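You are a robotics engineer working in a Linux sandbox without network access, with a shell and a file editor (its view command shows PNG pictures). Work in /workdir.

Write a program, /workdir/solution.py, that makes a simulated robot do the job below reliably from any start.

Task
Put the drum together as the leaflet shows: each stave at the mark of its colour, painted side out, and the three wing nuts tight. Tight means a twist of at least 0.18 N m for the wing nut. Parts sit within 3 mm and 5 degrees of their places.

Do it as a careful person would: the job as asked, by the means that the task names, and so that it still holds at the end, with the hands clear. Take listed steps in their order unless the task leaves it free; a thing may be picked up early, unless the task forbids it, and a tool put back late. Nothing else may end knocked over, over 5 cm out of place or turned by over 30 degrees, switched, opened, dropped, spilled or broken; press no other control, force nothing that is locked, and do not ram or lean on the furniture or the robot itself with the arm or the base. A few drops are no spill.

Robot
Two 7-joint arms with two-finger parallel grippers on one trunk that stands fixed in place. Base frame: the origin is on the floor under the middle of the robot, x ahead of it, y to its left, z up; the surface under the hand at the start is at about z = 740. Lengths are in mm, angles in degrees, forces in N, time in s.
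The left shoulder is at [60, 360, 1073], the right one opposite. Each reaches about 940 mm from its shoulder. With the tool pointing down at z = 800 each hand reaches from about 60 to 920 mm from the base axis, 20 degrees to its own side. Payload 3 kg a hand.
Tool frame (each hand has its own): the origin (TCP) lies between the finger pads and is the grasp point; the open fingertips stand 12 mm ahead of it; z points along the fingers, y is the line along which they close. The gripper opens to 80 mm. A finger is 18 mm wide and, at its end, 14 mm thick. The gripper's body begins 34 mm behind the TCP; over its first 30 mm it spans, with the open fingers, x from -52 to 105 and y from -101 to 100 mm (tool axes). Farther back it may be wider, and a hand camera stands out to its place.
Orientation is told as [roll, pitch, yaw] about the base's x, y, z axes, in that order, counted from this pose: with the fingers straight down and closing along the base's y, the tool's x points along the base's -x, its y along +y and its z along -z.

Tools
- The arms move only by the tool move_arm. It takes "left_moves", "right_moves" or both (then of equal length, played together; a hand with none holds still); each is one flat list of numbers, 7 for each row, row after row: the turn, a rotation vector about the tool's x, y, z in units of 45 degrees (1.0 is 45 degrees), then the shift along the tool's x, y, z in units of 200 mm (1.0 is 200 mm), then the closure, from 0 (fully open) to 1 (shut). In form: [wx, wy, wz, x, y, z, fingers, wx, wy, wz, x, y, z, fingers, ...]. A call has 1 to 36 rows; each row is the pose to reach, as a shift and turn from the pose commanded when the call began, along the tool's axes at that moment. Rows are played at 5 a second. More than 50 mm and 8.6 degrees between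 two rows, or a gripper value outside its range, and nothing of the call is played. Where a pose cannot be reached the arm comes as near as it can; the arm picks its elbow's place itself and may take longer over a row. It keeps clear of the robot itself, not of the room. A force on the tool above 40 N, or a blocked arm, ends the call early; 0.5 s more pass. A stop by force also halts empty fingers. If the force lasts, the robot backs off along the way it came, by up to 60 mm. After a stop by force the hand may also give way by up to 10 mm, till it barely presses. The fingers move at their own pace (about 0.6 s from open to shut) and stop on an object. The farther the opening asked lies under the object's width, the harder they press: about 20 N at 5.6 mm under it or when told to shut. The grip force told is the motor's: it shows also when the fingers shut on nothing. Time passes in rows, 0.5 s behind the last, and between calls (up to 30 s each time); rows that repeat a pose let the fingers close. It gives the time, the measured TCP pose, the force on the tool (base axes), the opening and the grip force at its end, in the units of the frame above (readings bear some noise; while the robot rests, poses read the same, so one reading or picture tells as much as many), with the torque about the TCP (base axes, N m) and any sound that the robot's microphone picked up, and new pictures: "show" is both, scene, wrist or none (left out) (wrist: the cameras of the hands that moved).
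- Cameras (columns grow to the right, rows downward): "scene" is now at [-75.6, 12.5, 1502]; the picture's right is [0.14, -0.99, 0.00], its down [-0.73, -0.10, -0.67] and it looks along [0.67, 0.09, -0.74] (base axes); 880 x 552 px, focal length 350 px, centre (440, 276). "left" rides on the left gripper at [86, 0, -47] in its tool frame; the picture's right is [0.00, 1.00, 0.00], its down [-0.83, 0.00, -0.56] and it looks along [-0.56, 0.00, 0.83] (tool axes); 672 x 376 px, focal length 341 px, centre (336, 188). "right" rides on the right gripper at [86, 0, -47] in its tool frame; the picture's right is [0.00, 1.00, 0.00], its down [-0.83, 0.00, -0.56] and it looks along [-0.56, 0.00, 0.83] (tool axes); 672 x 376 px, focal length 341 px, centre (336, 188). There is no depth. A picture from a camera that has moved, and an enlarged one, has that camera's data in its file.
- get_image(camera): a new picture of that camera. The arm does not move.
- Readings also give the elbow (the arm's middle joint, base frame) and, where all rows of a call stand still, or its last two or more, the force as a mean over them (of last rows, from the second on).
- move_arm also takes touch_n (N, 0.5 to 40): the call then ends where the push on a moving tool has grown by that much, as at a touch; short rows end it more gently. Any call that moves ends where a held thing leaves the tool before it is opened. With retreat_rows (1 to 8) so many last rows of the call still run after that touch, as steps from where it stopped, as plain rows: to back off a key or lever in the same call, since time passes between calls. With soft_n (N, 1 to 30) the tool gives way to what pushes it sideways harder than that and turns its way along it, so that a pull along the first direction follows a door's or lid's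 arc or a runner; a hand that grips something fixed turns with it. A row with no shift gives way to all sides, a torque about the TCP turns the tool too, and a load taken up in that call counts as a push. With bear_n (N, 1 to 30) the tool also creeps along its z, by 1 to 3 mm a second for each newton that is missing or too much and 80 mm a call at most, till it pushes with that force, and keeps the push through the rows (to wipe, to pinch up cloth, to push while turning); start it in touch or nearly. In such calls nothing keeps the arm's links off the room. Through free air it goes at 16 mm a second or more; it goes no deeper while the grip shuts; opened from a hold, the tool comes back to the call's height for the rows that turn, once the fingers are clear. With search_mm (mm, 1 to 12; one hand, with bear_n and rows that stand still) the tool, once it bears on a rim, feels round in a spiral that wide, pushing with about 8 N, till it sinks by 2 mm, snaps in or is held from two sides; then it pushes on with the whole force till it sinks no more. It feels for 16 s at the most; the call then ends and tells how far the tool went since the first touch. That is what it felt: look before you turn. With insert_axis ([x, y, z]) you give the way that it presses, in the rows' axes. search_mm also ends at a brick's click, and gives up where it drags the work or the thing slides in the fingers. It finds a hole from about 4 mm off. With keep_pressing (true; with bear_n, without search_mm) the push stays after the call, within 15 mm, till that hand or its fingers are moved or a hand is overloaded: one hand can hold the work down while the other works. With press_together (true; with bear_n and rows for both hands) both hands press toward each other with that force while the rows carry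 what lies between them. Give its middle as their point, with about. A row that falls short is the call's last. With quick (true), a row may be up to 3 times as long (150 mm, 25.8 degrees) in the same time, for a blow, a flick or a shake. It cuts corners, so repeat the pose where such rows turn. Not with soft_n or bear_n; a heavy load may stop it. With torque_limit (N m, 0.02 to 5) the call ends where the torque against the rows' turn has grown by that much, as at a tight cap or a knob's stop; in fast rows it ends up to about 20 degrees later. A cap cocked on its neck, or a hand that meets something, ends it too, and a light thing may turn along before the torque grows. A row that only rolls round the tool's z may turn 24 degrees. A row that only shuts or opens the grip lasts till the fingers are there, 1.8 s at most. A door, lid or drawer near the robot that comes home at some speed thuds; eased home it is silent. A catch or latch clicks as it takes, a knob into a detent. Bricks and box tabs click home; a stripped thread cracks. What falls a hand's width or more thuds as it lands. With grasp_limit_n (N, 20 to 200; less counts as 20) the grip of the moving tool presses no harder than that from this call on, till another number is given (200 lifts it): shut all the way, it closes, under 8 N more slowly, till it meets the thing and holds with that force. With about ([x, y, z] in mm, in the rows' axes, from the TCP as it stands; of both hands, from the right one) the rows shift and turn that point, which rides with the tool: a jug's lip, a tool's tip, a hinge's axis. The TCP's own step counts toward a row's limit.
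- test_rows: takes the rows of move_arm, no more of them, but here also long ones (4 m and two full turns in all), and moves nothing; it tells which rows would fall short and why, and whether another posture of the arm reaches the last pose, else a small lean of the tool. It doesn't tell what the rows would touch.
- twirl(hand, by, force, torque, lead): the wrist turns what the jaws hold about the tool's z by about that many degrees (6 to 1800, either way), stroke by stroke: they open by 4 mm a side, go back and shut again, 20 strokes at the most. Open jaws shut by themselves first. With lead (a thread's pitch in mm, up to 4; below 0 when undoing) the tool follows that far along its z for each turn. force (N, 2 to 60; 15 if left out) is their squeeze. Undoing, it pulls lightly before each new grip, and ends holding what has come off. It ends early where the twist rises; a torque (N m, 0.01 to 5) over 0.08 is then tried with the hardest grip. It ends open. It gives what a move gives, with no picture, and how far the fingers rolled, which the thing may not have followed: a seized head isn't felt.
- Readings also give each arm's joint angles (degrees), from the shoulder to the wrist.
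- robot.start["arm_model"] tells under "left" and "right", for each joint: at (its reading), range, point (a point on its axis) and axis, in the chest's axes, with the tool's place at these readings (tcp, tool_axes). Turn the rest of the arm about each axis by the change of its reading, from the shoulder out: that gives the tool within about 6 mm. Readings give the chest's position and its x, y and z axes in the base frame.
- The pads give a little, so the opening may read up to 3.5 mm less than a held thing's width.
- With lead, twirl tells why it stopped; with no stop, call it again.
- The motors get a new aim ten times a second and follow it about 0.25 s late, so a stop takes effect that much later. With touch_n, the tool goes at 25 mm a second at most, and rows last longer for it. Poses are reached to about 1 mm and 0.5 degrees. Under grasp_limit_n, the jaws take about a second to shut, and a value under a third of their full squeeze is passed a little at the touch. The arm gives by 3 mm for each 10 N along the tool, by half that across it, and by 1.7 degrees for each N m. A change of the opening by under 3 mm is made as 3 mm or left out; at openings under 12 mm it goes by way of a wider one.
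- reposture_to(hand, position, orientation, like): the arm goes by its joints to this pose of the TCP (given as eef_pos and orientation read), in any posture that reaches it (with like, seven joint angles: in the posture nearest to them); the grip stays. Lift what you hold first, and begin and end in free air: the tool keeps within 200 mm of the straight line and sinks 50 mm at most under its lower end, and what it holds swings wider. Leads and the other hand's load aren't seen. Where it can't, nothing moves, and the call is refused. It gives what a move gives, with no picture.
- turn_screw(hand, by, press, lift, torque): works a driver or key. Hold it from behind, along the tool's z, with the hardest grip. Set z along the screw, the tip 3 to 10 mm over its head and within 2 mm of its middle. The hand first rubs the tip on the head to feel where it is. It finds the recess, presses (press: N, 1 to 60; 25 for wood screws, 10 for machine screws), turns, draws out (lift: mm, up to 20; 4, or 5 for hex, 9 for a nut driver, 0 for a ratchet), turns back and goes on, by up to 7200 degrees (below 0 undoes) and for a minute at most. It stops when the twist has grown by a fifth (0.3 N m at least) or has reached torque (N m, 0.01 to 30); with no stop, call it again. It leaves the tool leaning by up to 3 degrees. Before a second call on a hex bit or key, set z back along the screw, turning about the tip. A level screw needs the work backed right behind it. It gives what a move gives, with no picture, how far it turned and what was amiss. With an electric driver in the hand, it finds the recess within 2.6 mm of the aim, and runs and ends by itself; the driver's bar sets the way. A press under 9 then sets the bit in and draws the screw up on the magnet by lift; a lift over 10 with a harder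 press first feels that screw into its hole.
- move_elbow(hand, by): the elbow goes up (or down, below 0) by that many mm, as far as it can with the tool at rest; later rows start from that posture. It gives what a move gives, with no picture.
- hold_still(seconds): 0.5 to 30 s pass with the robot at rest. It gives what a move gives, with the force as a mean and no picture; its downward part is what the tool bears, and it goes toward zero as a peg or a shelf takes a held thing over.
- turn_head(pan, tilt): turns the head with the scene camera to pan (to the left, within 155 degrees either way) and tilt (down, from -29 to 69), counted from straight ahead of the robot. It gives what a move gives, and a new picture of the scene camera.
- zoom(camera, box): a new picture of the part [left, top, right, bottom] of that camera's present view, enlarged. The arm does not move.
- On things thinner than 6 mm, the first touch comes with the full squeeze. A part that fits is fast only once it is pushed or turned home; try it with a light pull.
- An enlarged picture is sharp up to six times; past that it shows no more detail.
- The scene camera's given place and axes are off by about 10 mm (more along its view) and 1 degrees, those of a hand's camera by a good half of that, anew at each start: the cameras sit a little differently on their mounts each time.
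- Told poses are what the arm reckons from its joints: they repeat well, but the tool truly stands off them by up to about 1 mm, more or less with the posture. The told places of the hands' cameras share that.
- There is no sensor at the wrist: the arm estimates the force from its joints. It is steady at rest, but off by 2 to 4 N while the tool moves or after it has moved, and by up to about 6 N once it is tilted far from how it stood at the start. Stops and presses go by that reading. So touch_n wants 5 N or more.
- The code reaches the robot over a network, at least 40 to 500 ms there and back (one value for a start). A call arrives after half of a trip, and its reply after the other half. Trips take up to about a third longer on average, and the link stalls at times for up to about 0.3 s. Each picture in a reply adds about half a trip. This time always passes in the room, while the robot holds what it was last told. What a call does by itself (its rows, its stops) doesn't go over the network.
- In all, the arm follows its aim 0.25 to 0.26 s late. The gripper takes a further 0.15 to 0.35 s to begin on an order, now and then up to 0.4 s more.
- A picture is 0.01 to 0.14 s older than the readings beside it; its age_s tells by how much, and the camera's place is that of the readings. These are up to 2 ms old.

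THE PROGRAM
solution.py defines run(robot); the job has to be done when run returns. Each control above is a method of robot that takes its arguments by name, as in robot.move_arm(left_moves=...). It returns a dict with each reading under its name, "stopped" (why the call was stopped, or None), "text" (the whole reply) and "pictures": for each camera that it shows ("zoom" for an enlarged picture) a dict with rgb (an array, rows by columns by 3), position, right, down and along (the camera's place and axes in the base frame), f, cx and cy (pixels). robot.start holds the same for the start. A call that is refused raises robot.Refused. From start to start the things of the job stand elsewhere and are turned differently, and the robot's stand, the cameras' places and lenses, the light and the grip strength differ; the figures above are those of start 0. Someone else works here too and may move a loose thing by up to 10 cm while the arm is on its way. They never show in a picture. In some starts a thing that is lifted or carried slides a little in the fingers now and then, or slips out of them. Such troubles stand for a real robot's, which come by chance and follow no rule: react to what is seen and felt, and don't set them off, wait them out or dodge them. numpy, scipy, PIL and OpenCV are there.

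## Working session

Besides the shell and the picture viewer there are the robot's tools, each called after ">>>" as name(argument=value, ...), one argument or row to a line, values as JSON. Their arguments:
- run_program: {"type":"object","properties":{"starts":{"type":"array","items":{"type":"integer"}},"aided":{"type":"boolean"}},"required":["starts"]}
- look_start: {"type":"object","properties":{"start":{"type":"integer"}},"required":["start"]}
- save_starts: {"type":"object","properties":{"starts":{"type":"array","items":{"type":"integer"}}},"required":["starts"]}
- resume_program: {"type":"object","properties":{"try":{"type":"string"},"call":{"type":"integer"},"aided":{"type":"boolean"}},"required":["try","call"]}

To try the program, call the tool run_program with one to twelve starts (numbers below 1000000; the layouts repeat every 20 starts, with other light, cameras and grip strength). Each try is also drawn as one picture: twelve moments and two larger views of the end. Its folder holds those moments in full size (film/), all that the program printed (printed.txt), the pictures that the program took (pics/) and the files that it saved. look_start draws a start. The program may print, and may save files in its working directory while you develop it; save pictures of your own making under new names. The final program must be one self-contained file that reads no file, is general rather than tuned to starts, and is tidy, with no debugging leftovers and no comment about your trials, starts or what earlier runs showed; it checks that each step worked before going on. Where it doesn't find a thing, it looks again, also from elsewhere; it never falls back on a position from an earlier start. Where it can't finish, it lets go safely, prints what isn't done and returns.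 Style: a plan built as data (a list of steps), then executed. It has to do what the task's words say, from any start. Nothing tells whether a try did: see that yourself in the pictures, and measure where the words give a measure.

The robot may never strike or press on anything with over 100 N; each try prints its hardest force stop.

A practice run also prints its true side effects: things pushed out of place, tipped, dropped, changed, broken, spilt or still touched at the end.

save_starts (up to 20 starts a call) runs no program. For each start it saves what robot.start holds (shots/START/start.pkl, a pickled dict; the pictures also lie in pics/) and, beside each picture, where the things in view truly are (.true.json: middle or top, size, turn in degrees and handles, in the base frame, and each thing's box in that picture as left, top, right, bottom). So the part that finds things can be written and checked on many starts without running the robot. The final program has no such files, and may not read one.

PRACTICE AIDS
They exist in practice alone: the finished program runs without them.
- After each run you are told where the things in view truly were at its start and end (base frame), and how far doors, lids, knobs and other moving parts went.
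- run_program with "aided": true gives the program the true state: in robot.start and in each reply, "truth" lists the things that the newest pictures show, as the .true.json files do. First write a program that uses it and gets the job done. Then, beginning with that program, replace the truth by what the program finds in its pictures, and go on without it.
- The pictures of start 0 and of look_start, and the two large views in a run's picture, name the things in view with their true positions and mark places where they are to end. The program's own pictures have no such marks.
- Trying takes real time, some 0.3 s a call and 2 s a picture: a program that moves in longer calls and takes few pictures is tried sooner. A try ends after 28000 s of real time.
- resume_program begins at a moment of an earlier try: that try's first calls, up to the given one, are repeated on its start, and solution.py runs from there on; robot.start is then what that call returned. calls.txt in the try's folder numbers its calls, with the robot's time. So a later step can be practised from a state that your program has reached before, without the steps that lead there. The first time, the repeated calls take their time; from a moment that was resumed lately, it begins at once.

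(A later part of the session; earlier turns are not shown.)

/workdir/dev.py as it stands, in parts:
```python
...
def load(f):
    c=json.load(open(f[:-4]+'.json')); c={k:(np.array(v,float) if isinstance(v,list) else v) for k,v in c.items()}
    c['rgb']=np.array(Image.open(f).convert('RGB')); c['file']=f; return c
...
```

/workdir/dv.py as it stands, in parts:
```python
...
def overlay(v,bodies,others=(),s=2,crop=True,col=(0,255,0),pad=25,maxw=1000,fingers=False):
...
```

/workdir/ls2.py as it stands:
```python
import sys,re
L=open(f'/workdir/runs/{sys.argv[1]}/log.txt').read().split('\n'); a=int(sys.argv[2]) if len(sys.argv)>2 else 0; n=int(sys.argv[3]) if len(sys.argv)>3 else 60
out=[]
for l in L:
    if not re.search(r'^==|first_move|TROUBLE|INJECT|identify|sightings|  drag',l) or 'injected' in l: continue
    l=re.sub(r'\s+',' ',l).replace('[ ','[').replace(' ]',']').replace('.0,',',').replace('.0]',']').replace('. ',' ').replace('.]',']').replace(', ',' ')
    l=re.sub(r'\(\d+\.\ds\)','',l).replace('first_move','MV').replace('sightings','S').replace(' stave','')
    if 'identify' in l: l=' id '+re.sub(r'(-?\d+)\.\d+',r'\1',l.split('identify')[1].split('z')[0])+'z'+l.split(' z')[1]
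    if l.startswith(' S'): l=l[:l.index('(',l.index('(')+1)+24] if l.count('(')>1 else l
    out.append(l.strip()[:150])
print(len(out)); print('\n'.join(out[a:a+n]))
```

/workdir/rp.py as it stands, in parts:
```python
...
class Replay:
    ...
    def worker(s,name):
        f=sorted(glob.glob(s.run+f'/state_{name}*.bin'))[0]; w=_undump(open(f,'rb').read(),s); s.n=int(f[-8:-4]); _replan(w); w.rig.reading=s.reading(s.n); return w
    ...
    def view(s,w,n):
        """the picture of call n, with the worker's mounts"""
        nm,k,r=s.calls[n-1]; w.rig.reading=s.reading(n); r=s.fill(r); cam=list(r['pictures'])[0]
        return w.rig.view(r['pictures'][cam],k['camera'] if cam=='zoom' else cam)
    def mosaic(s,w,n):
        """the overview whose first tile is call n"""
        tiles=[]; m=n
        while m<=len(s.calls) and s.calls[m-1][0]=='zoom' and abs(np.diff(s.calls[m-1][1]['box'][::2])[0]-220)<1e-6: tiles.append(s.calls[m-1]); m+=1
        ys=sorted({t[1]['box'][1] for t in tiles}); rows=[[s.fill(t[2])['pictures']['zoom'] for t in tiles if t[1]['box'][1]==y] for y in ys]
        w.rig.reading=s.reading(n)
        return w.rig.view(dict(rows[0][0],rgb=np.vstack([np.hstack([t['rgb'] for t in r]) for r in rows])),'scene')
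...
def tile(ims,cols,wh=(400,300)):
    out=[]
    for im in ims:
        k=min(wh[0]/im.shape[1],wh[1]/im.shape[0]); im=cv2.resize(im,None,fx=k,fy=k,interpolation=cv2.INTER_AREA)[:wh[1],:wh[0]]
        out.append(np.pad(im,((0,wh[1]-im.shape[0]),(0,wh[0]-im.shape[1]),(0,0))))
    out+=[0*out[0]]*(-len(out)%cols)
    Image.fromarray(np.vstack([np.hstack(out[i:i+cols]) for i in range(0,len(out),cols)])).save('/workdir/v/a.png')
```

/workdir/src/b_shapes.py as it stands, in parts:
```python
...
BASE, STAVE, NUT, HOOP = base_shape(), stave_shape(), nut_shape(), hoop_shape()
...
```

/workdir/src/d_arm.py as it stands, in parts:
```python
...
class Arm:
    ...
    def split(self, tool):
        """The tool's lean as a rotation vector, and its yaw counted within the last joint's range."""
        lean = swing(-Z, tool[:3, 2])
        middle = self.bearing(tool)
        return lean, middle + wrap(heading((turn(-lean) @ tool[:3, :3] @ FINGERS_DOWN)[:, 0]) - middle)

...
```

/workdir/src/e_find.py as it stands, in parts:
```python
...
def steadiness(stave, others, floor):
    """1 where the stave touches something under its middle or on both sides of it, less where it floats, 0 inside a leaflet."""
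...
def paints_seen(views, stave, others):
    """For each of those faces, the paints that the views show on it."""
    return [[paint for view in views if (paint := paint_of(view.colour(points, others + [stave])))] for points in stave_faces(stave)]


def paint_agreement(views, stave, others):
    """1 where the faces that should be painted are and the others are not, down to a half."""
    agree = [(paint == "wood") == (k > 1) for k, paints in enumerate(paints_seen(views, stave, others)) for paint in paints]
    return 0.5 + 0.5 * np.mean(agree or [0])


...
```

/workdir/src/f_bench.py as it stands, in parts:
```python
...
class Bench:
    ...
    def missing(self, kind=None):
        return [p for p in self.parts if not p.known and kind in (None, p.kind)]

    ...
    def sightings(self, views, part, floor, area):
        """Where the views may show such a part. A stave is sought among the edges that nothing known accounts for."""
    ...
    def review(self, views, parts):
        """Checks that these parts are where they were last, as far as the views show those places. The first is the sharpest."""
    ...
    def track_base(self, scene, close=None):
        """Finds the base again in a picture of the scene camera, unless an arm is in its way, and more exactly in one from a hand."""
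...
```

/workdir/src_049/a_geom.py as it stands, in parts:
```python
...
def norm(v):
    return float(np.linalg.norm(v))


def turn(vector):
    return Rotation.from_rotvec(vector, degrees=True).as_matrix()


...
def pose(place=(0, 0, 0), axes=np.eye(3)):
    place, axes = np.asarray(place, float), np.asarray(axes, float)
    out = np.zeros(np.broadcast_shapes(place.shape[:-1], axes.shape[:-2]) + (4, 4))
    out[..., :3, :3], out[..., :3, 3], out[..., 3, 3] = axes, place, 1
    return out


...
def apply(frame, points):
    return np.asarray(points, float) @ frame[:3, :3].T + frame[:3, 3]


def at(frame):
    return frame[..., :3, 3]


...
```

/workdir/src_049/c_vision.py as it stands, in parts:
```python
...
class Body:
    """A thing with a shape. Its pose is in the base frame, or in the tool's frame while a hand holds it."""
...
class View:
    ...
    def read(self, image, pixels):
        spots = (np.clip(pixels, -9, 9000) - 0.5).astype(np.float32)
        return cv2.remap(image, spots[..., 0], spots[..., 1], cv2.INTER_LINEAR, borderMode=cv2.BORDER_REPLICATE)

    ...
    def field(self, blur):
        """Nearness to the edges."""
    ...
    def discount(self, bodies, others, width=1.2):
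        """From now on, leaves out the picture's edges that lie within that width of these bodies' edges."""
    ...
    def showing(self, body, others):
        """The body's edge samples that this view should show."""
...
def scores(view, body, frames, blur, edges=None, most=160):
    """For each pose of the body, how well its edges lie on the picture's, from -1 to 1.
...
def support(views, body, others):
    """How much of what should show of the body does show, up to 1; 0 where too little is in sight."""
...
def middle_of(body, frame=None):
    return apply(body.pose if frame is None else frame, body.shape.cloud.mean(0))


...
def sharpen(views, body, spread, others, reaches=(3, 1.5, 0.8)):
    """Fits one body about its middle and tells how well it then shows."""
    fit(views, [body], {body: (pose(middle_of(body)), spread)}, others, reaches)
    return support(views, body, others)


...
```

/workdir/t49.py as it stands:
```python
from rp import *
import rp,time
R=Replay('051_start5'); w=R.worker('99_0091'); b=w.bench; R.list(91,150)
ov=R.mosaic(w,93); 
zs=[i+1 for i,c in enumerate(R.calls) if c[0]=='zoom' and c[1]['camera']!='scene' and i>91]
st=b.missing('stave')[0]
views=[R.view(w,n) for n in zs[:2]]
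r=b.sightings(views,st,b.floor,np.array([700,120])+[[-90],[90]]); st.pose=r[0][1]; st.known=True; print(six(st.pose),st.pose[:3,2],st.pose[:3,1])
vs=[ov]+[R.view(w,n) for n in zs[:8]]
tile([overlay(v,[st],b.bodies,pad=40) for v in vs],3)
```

View /workdir/v/a.png

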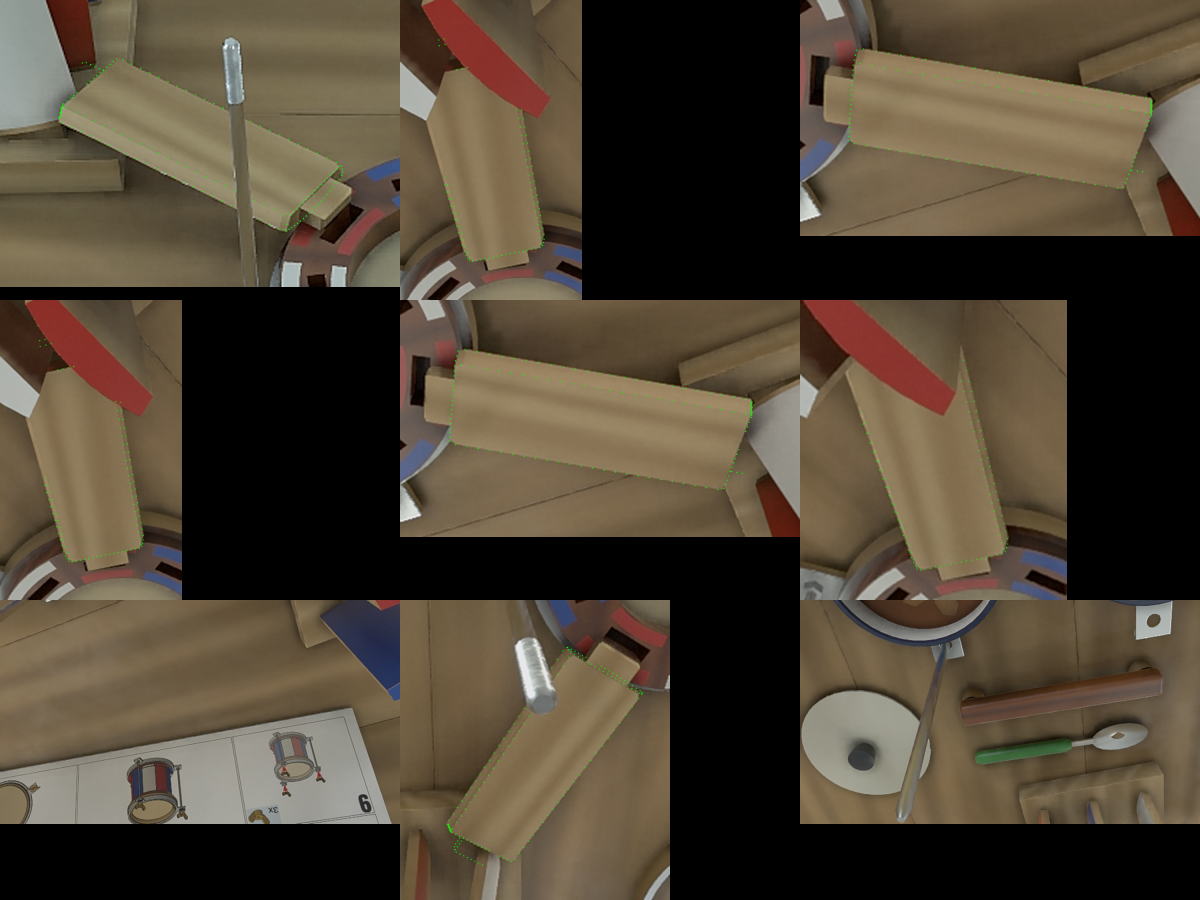

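```bash
cd /workdir && cat >> t49.py <<'E'
st.known=False
def details(views,f):
    s=Body('stave',STAVE,f); o=b.bodies
    for v in views: v.discount(o,o)
    a=[round(support([v],s,o),2) for v in views]
    for v in views: v.discount([],[])
    print(middle_of(s).round(),f[:3,2],f[:3,1],'disc',a,'raw',[round(support([v],s,o),2) for v in views],[len(v.showing(s,o)) for v in views],paints_seen(views,s,o),steadiness(s,o,b.floor))
details(views,r[0][1]); details(views,r[2][1])
s=Body('stave',STAVE,r[2][1]); 
ims=[]
for v in views+[ov]:
    v.field(1); e=(np.hypot(*v.fields[0].transpose(2,0,1))*255).clip(0,255).astype(np.uint8); keep=v.rgb; v.rgb=np.maximum(v.rgb//2,e[...,None]); ims.append(overlay(v,[s],b.bodies,pad=30,maxw=600)); v.rgb=keep
tile(ims,2,(600,400))
E
python t49.py 2>&1 | cut -c1-400 | tail -2
```

```text
[704. 128. 775.] [-0.5  -0.86 -0.07] [-0.04  0.1  -0.99] disc [0.47, 0.51] raw [0.53, 0.54] [91, 123] [[], ['wood'], ['wood', 'wood'], ['wood']] 1
[699. 120. 774.] [0.5  0.87 0.07] [-0.04  0.1  -0.99] disc [0.41, 0.42] raw [0.56, 0.5] [109, 147] [[], ['red'], ['wood', 'wood'], ['wood', 'wood']] 1
```

View /workdir/v/a.png

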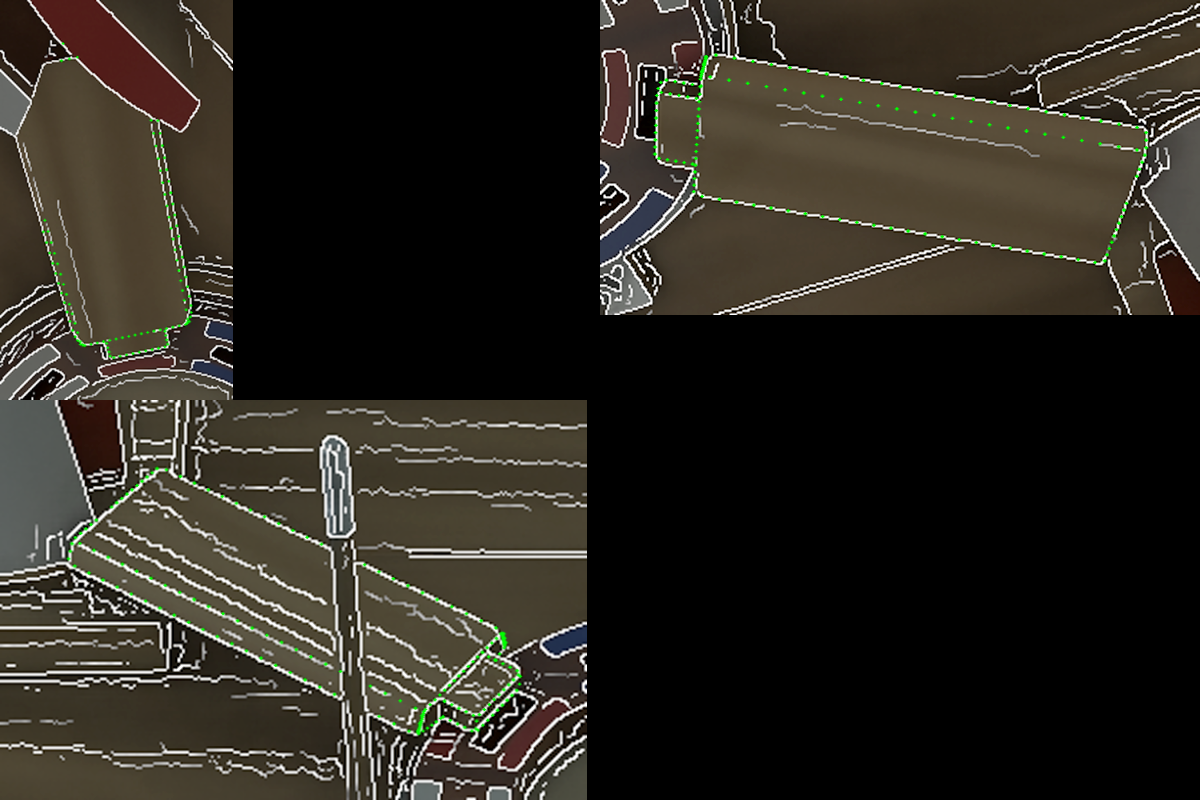

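```bash
cd /workdir && python ls2.py 051_start4 14 200 | grep -v "no way for\|^== survey" | cut -c1-125 | awk '!/^S 3/ || /\(0\.[4-9]/' | head -90
```

```text
115
== step 0 red call 26 t 39.6
MV red [657 425 881 0 0 94] 1.76 left grasp [0 0 -4 -19 0 179] seat
INJECT [538.1 175.7 1096.5]
S 2 area [538 296] [(0.58 [546 300 761]) (0.5 [541 308 759]) (0.3
id  [513 354 747 34 -122 -100] z [-0.49 0.85 -0.2] y [-0.12 0.16 0.98]
== step 0 red call 50 t 99.7
MV red [514 355 748 34 -122 -100] 3.9 left grasp [-0 4 -90 -79 77 64] ('stage' [798 166 746 61 109 75])
MV red [801 168 746 52 91 91] 3.18 left grasp [0 6 -110 -69 -69 -69] seat PASS
== step 1 red call 112 t 237.0
MV red [755 354 880 0 0 94] 1.84 left grasp [0 0 -4 -19 0 179] seat
INJECT [583.5 25.2 998.7]
S 3 area [578 95] [(0.6 [457 15 746]) (0.6 [457 15 746]) (0.4
S 2 area [457 15] [(0.5 [456 15 747]) (0.5 [456 15 747]) (0.5
id  [398 45 747 55 -88 -89] z [-0.89 0.46 0] y [-0.01 -0.02 1]
== step 1 red call 142 t 298.2
MV red [398 45 747 55 -88 -90] 4.17 left grasp [-0 5 -26 -70 69 70] ('stage' [717 81 789 69 -16 -25])
MV red [714 73 746 88 -21 -21] 3.39 left grasp [0 7 -90 -69 -69 -70] seat PASS
== step 2 red call 206 t 431.3
MV red [715 273 881 0 0 94] 2.63 left grasp [0 0 -4 0 12 0] seat
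INJECT [636.1 133.9 1017.6]
S 2 area [962 -189] [(0.24 [1005 -151 740]) (0.22 [994 -152 741]) (0
S 2 area [545 -397] [(0.26 [529 -437 730]) (0.26 [522 -452 739]) (0
!! TROUBLE the right arm fell short: out of reach
S 2 area [316 -382] [(0.4 [234 -298 751]) (0.29 [245 -287 772]) (0
== step 2 red call 350 t 781.9
!! TROUBLE the red is not to be found
S 3 area [578 95] [(0.45 [635 136 834]) (0.23 [632 135 835]) (0.
S 3 area [635 136] [(0.45 [636 136 834]) (0.45 [636 136 834]) (0.
id  [635 135 899 -0 -0 -56] z [0 0 1] y [0.83 0.55 -0]
== step 2 red call 371 t 823.2
MV red [635 136 899 -0 -0 -57] 1.31 left grasp [0 0 -4 0 12 0] seat
== step 3 white call 393 t 861.7
MV white [669 270 881 -1 -1 95] 1.03 left grasp [0 0 -4 0 -0 180] seat
INJECT [508.8 77.6 956.4]
S 2 area [554 4] [(0.28 [650 7 817]) (0.22 [611 25 827]) (0.2
S 3 area [480 20] [(0.44 [553 4 753]) (0.32 [545 -1 769]) (0.3
S 2 area [553 4] [(0.21 [566 15 867]) (0.16 [622 39 770]) (0.1
S 3 area [602 -0] [(0.46 [548 -2 765]) (0.46 [548 -2 764]) (0.3
S 2 area [542 -420] [(0.27 [573 -364 744]) (0.23 [514 -473 750]) (0
== step 3 white call 497 t 1127.6
MV white [709 351 881 0 0 94] 1.46 left grasp [0 0 -4 0 -0 180] seat
INJECT [593.3 191.5 1097.1]
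S 3 area [578 95] [(0.5 [589 292 764]) (0.38 [584 300 764]) (0.
S 2 area [589 292] [(0.59 [590 294 764]) (0.59 [590 294 764]) (0.
id  [559 350 763 28 -111 -111] z [-0.47 0.88 0] y [0 -0 1]
S 2 area [592 319] [(0.31 [660 407 747]) (0.21 [618 381 743]) (0.
S 3 area [480 20] [(0.48 [547 -1 766]) (0.44 [552 5 752]) (0.42
S 2 area [547 -1] [(0.59 [547 -1 765]) (0.59 [547 -1 765]) (0.5
id  [590 -49 761 101 -7 68] z [0.66 -0.75 -0.06] y [-0.54 -0.54 0.65]
== step 3 white call 555 t 1298.0
MV white [559 351 764 28 -111 -112] 5.31 left grasp [-0 10 -6 -54 54 78] ('stage' [777 103 788 14 95 136])
MV white [780 106 746 16 119 119] 2.72 right grasp [-0 9 -109 -84 -84 -58] seat PASS
!! TROUBLE the left hand missed the white
== step 3 white call 617 t 1425.8
MV white [778 104 746 16 119 119] 3.67 right grasp [0 9 -109 -84 -84 -59] seat PASS
== step 4 white call 668 t 1517.5
```

```bash
cd /workdir && cat > ds.py <<'E'
"""dataset of fallen staves: (run, survey state, identified pose)"""
import glob,re,sys,pickle,numpy as np
out=[]
for run in sorted(glob.glob('runs/051_*')):
    L=open(run+'/log.txt').read().split('\n')
    for i,l in enumerate(L):
        if 'INJECT' in l or ('TROUBLE' in l and 'slipped' in l):
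            st=next(x for x in L[i:] if x.startswith('== survey')).split()[3]
            ids=[]; nS=0
            for x in L[i+2:]:
                if 'INJECT' in x or 'first_move' in x and ids: break
                if 'sightings' in x and not ids: nS+=1
                if 'identify stave' in x: ids.append([float(v) for v in x.split('[')[1].split(']')[0].split()])
            out.append((run[5:],int(st),ids)); print(run[5:],st,nS,np.round(ids).astype(int).tolist())
pickle.dump(out,open('ds.pkl','wb'))
E
python ds.py
```

```text
051_start0 31 2 [[594, 122, 750, 86, -51, -36]]
051_start0 58 2 [[578, 165, 747, 76, -75, -60]]
051_start0 166 2 [[559, 6, 899, 0, 0, 90]]
051_start0 231 4 [[760, 178, 881, 0, 0, 92]]
051_start0 305 2 [[597, 225, 765, -81, 0, 10]]
051_start1 36 2 [[636, 384, 880, 0, 0, 89]]
051_start1 65 2 [[620, 115, 898, 0, 0, -30]]
051_start1 121 2 [[543, 181, 744, -77, -59, 62]]
051_start2 36 3 [[661, 338, 881, 0, 0, 94]]
051_start2 71 10 []
051_start2 173 2 [[547, 231, 777, -73, -19, 23]]
051_start2 396 2 [[627, 11, 775, 88, 11, 12]]
051_start3 33 2 [[774, -47, 751, 88, 75, 78]]
051_start3 175 2 [[397, -30, 746, -55, -86, 83]]
051_start3 250 2 [[686, -18, 782, -75, 15, -4]]
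051_start3 373 2 [[593, 214, 764, -88, -10, 2]]
051_start4 33 2 [[514, 355, 748, 34, -122, -100]]
051_start4 124 2 [[398, 45, 747, 55, -88, -90]]
051_start4 221 18 [[635, 136, 899, 0, 0, -57]]
051_start4 404 13 []
051_start4 505 2 [[559, 351, 764, 28, -111, -112], [590, -50, 761, 101, -7, 69]]
051_start5 32 4 [[714, 356, 881, 0, 0, 93]]
051_start5 91 4 [[745, 226, 883, -1, 17, 94]]
051_start5 684 39 [[525, -570, 750, 68, 70, 68], [525, -569, 750, 67, 69, 70]]
```

```bash
cd /workdir && python ls2.py 051_start2 14 200 | grep -v "no way for" | cut -c1-125 | sed -n 7,24p; cat > t50.py <<'E'
from rp import *
import rp,time,sys
D=pickle.load(open('ds.pkl','rb'))
TR={(r,s):[apply(pose(i[:3],turn(i[3:])),STAVE.cloud.mean(0)) for i in ids] for r,s,ids in D}
TR['051_start4',404]=[np.array([547,-1,765.])]; TR['051_start5',91]+=[np.array([699,120,774.])]; TR['051_start5',684]=[np.array([488,78,745.]),np.array([703,119,767.])]
def case(run,st):
    R=Replay(run); w=R.worker('99_%04d'%st); b=w.bench; rp._LOG=open('/dev/null','w')
    n=next(i+1 for i in range(st,len(R.calls)) if R.calls[i][0]=='zoom'); ov=R.mosaic(w,n); b.track_base(ov)
    plain=[i+1 for i in range(n,len(R.calls)-1) if R.calls[i][0]=='get_image' and R.calls[i+1][0]!='zoom'][:2]
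    zs=[]
    for i in range(n,len(R.calls)):
        if R.calls[i][0]=='zoom' and R.calls[i][1]['camera']!='scene': zs.append(i+1)
        if R.calls[i][0]=='zoom' and R.calls[i][1]['camera']=='scene' and i>n+12: break
    views=[ov]+[R.view(w,c) for c in plain]
    b.review(views,[p for p in b.parts if p.known and not p.covered])
    return R,w,b,views,zs
def clusters(r,st,k=3):
    out=[]
    for q,f in r:
        m=middle_of(st,f)
        if all(norm(m-o[1])>18 for o in out): out.append((q,m,f))
    return out[:k]
if __name__=='__main__':
  for run,s,_ in D[int(sys.argv[1])::2]:
    R,w,b,views,zs=case(run,s); st=b.missing('stave')[0]; t=time.time()
    r=b.sightings(views,st,b.floor,at(b.base.pose)[:2]+[[-240],[260]])
    print(run[9:],s,len(b.missing()),'%.0fs'%(time.time()-t),[(round(q,2),'T' if any(norm(m-x)<6 for x in TR[run,s]) else 't' if any(norm(m-x)<20 for x in TR[run,s]) else m.round().astype(int).tolist()) for q,m,f in clusters(r,st)],flush=True)
E
(OMP_NUM_THREADS=1 python t50.py 0 > o0.txt 2>&1 & OMP_NUM_THREADS=1 python t50.py 1 > o1.txt 2>&1; wait); sort o0.txt o1.txt | cut -c1-150
```

```text
S 3 area [661 339] [(0.47 [660 336 819]) (0.31 [659 336 831]) (0.
S 3 area [660 336] [(0.56 [751 341 816]) (0.48 [661 338 816]) (0.
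id  [660 338 880 -0 -0 94] z [-0 0 1] y [-1 -0.08 -0]
== step 0 red call 64 t 140.8
MV red [758 262 880 0 0 91] 2.55 left grasp [0 0 -4 0 12 0] seat
INJECT [755.3 264.8 981.6]
== survey call 71 t 159.9
S 3 area [629 4] [(0.25 [828 -167 766]) (0.2 [378 137 745]) (0.1
S 2 area [828 -167] [(0.39 [736 -58 745]) (0.25 [855 -211 806]) (0
S 3 area [755 265] [(0.16 [925 380 837]) (0.15 [886 104 859]) (0.
S 3 area [740 320] [(0.28 [873 482 758]) (0.26 [870 471 760]) (0.
S 3 area [873 482] [(0.21 [750 503 781]) (0.19 [760 503 781]) (0.
S 3 area [740 20] [(0.17 [886 -24 912]) (0.13 [854 113 771]) (0.
S 3 area [480 320] [(0.21 [663 203 770]) (0.21 [730 502 746]) (0.
S 3 area [480 20] [(0.15 [376 -92 744]) (0.14 [634 115 916]) (0.
S 3 area [740 -280] [(0.21 [960 -321 747]) (0.19 [964 -332 743]) (0
S 3 area [480 -280] [(0.23 [453 -423 742]) (0.21 [444 -423 742]) (0
== step 0 red call 143 t 388.9
0 166 1 7s [(0.51, 'T'), (0.21, [668, -128, 905]), (0.2, [790, -122, 808])]
0 231 1 8s [(0.25, [795, -169, 805]), (0.22, [377, 127, 746]), (0.22, [779, -149, 817])]
0 305 1 7s [(0.31, 'T'), (0.24, [604, 135, 748]), (0.21, [669, -129, 905])]
0 31 1 7s [(0.48, 't'), (0.22, [377, 138, 746]), (0.22, [845, -6, 913])]
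0 58 1 7s [(0.53, 'T'), (0.28, [845, -162, 766]), (0.21, [377, 139, 746])]
1 121 1 9s [(0.55, 'T'), (0.24, [588, 163, 765]), (0.22, [650, 245, 763])]
1 36 1 8s [(0.19, [763, 186, 839]), (0.19, [745, -157, 782]), (0.19, [800, 135, 775])]
1 65 1 10s [(0.55, 'T'), (0.16, [800, 135, 775]), (0.15, [746, -8, 783])]
2 173 2 9s [(0.6, 'T'), (0.27, [777, -167, 917]), (0.24, [702, -195, 869])]
2 36 1 8s [(0.21, [763, -167, 915]), (0.2, [799, -150, 922]), (0.16, [780, -170, 903])]
2 396 1 9s [(0.51, 'T'), (0.28, [822, -192, 784]), (0.25, [836, -174, 760])]
2 71 1 8s [(0.24, [834, -166, 761]), (0.2, [378, 137, 745]), (0.17, [789, -177, 799])]
3 175 1 8s [(0.48, 'T'), (0.23, [442, -5, 767]), (0.2, [816, -196, 808])]
3 250 1 8s [(0.21, [895, -139, 877]), (0.18, [376, 121, 746]), (0.15, [879, -137, 891])]
3 33 1 8s [(0.51, 'T'), (0.16, [854, -74, 764]), (0.15, [799, 134, 874])]
3 373 1 8s [(0.51, 'T'), (0.25, [616, 164, 745]), (0.14, [839, -178, 775])]
4 124 1 8s [(0.6, 'T'), (0.14, [757, -43, 814]), (0.14, [796, -68, 784])]
4 221 1 8s [(0.21, [665, -49, 892]), (0.15, [792, -21, 786]), (0.14, [778, 170, 817])]
4 33 1 8s [(0.3, 't'), (0.27, 't'), (0.22, [771, 80, 934])]
4 404 1 8s [(0.26, 't'), (0.22, [721, 231, 914]), (0.19, 'T')]
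4 505 2 8s [(0.5, 'T'), (0.29, 't'), (0.28, [596, 309, 750])]
5 32 1 8s [(0.23, [378, 127, 746]), (0.17, [820, -154, 784]), (0.15, [741, -82, 848])]
5 684 2 9s [(0.63, 'T'), (0.54, 'T'), (0.22, [843, -145, 769])]
5 91 2 8s [(0.37, 'T'), (0.27, [703, 110, 750]), (0.18, 't')]
```

```bash
cd /workdir && cat > t51.py <<'E'
from t50 import *
P={(r[9:],s):[pose(i[:3],turn(i[3:])) for i in ids] for r,s,ids in D}
P['4',404]=P['4',505][1:]; P['2',71]=[pose([757,262,880],turn([0,0,91]))]
ims=[]
for run,s in ('4',221),('3',250),('4',404),('0',305),('2',71),('4',33):
    R,w,b,views,zs=case('051_start'+run,s); st=Body('stave',STAVE,P[run,s][0]); o=b.bodies
    raw=sharpen(views,st,[2,2,2,2,2,2],o); rr=[round(support([v],st,o),2) for v in views]
    for v in views: v.discount(o,o)
    print(run,s,'raw',rr,'disc',[round(support([v],st,o),2) for v in views],[len(v.showing(st,o)) for v in views],'coarse',[round(scores(v,st,st.pose[None],2.5,most=90)[0],2) for v in views],'paint',round(paint_agreement(views,st,o),2),steadiness(st,o,b.floor))
    area=middle_of(st)[:2]+[[-240],[240]]; lf=[x for x in o if x.kind=='leaflet']
    for src in lying_staves,leaning_staves:
        fr=np.concatenate([np.reshape(f,(-1,4,4)) for f in src(views,b.floor,area,lf)])
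        ends=lambda F:(F[...,:3,:]@np.array([[0,0,0,1],[0,0,-120,1.]]).T)
        d=np.minimum(np.linalg.norm(ends(fr)-ends(st.pose),axis=1).max(1),np.linalg.norm(ends(fr)-ends(st.pose)[:,::-1],axis=1).max(1))
        val=np.sort([scores(v,st,fr,2.5,most=90) for v in views],0)[-2:].sum(0)
        print('   ',src.__name__,len(fr),'nearest',d.min().round(1),'val near',val[d<10].max(initial=0).round(2),'top',val.max().round(2),'rank',(val>val[d<10].max(initial=0)).sum())
    ims+=[overlay(v,[st],o,pad=30,maxw=400) for v in views]
tile(ims,6,(200,200))
E
python t51.py 2>&1 | cut -c1-200
```

```text
4 221 raw [0.56, 0.7, 0.39] disc [0.53, 0.59, 0.35] [125, 139, 183] coarse [0.49, 0.67, 0.56] paint 0.94 1
    lying_staves 12030 nearest 130.4 val near 0.0 top 0.73 rank 10168
    leaning_staves 45504 nearest 2.0 val near 1.06 top 1.26 rank 240
3 250 raw [0.56, 0.47, 0.28] disc [0.55, 0.47, 0.29] [138, 126, 142] coarse [0.41, 0.38, 0.56] paint 0.94 1
    lying_staves 11286 nearest 14.0 val near 0.0 top 0.77 rank 9074
    leaning_staves 50688 nearest 2.4 val near 0.97 top 1.08 rank 22
4 404 raw [0.57, 0.53, 0.37] disc [0.48, 0.47, 0.36] [150, 125, 168] coarse [0.54, 0.39, 0.54] paint 1.0 1
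    lying_staves 12144 nearest 7.8 val near 0.67 top 0.75 rank 15
    leaning_staves 63936 nearest 2.9 val near 1.17 top 1.31 rank 46
0 305 raw [0.59, 0.44, 0.5] disc [0.61, 0.39, 0.49] [136, 90, 118] coarse [0.63, 0.61, 0.35] paint 0.93 1
    lying_staves 9366 nearest 19.9 val near 0.0 top 0.78 rank 8052
    leaning_staves 73728 nearest 3.2 val near 1.12 top 1.12 rank 0
2 71 raw [0.8, 0.0, 0.0] disc [0.8, 0.0, 0.0] [79, 0, 4] coarse [0.31, 0.0, 0.02] paint 0.83 1
    lying_staves 4674 nearest 122.8 val near 0.0 top 0.59 rank 3926
    leaning_staves 95040 nearest 125.4 val near 0.0 top 1.2 rank 92713
4 33 raw [0.6, 0.58, 0.47] disc [0.6, 0.58, 0.47] [189, 44, 187] coarse [0.73, 0.34, 0.61] paint 0.92 1
    lying_staves 11550 nearest 21.4 val near 0.0 top 0.95 rank 10245
    leaning_staves 59904 nearest 39.0 val near 0.0 top 1.3 rank 59309
```

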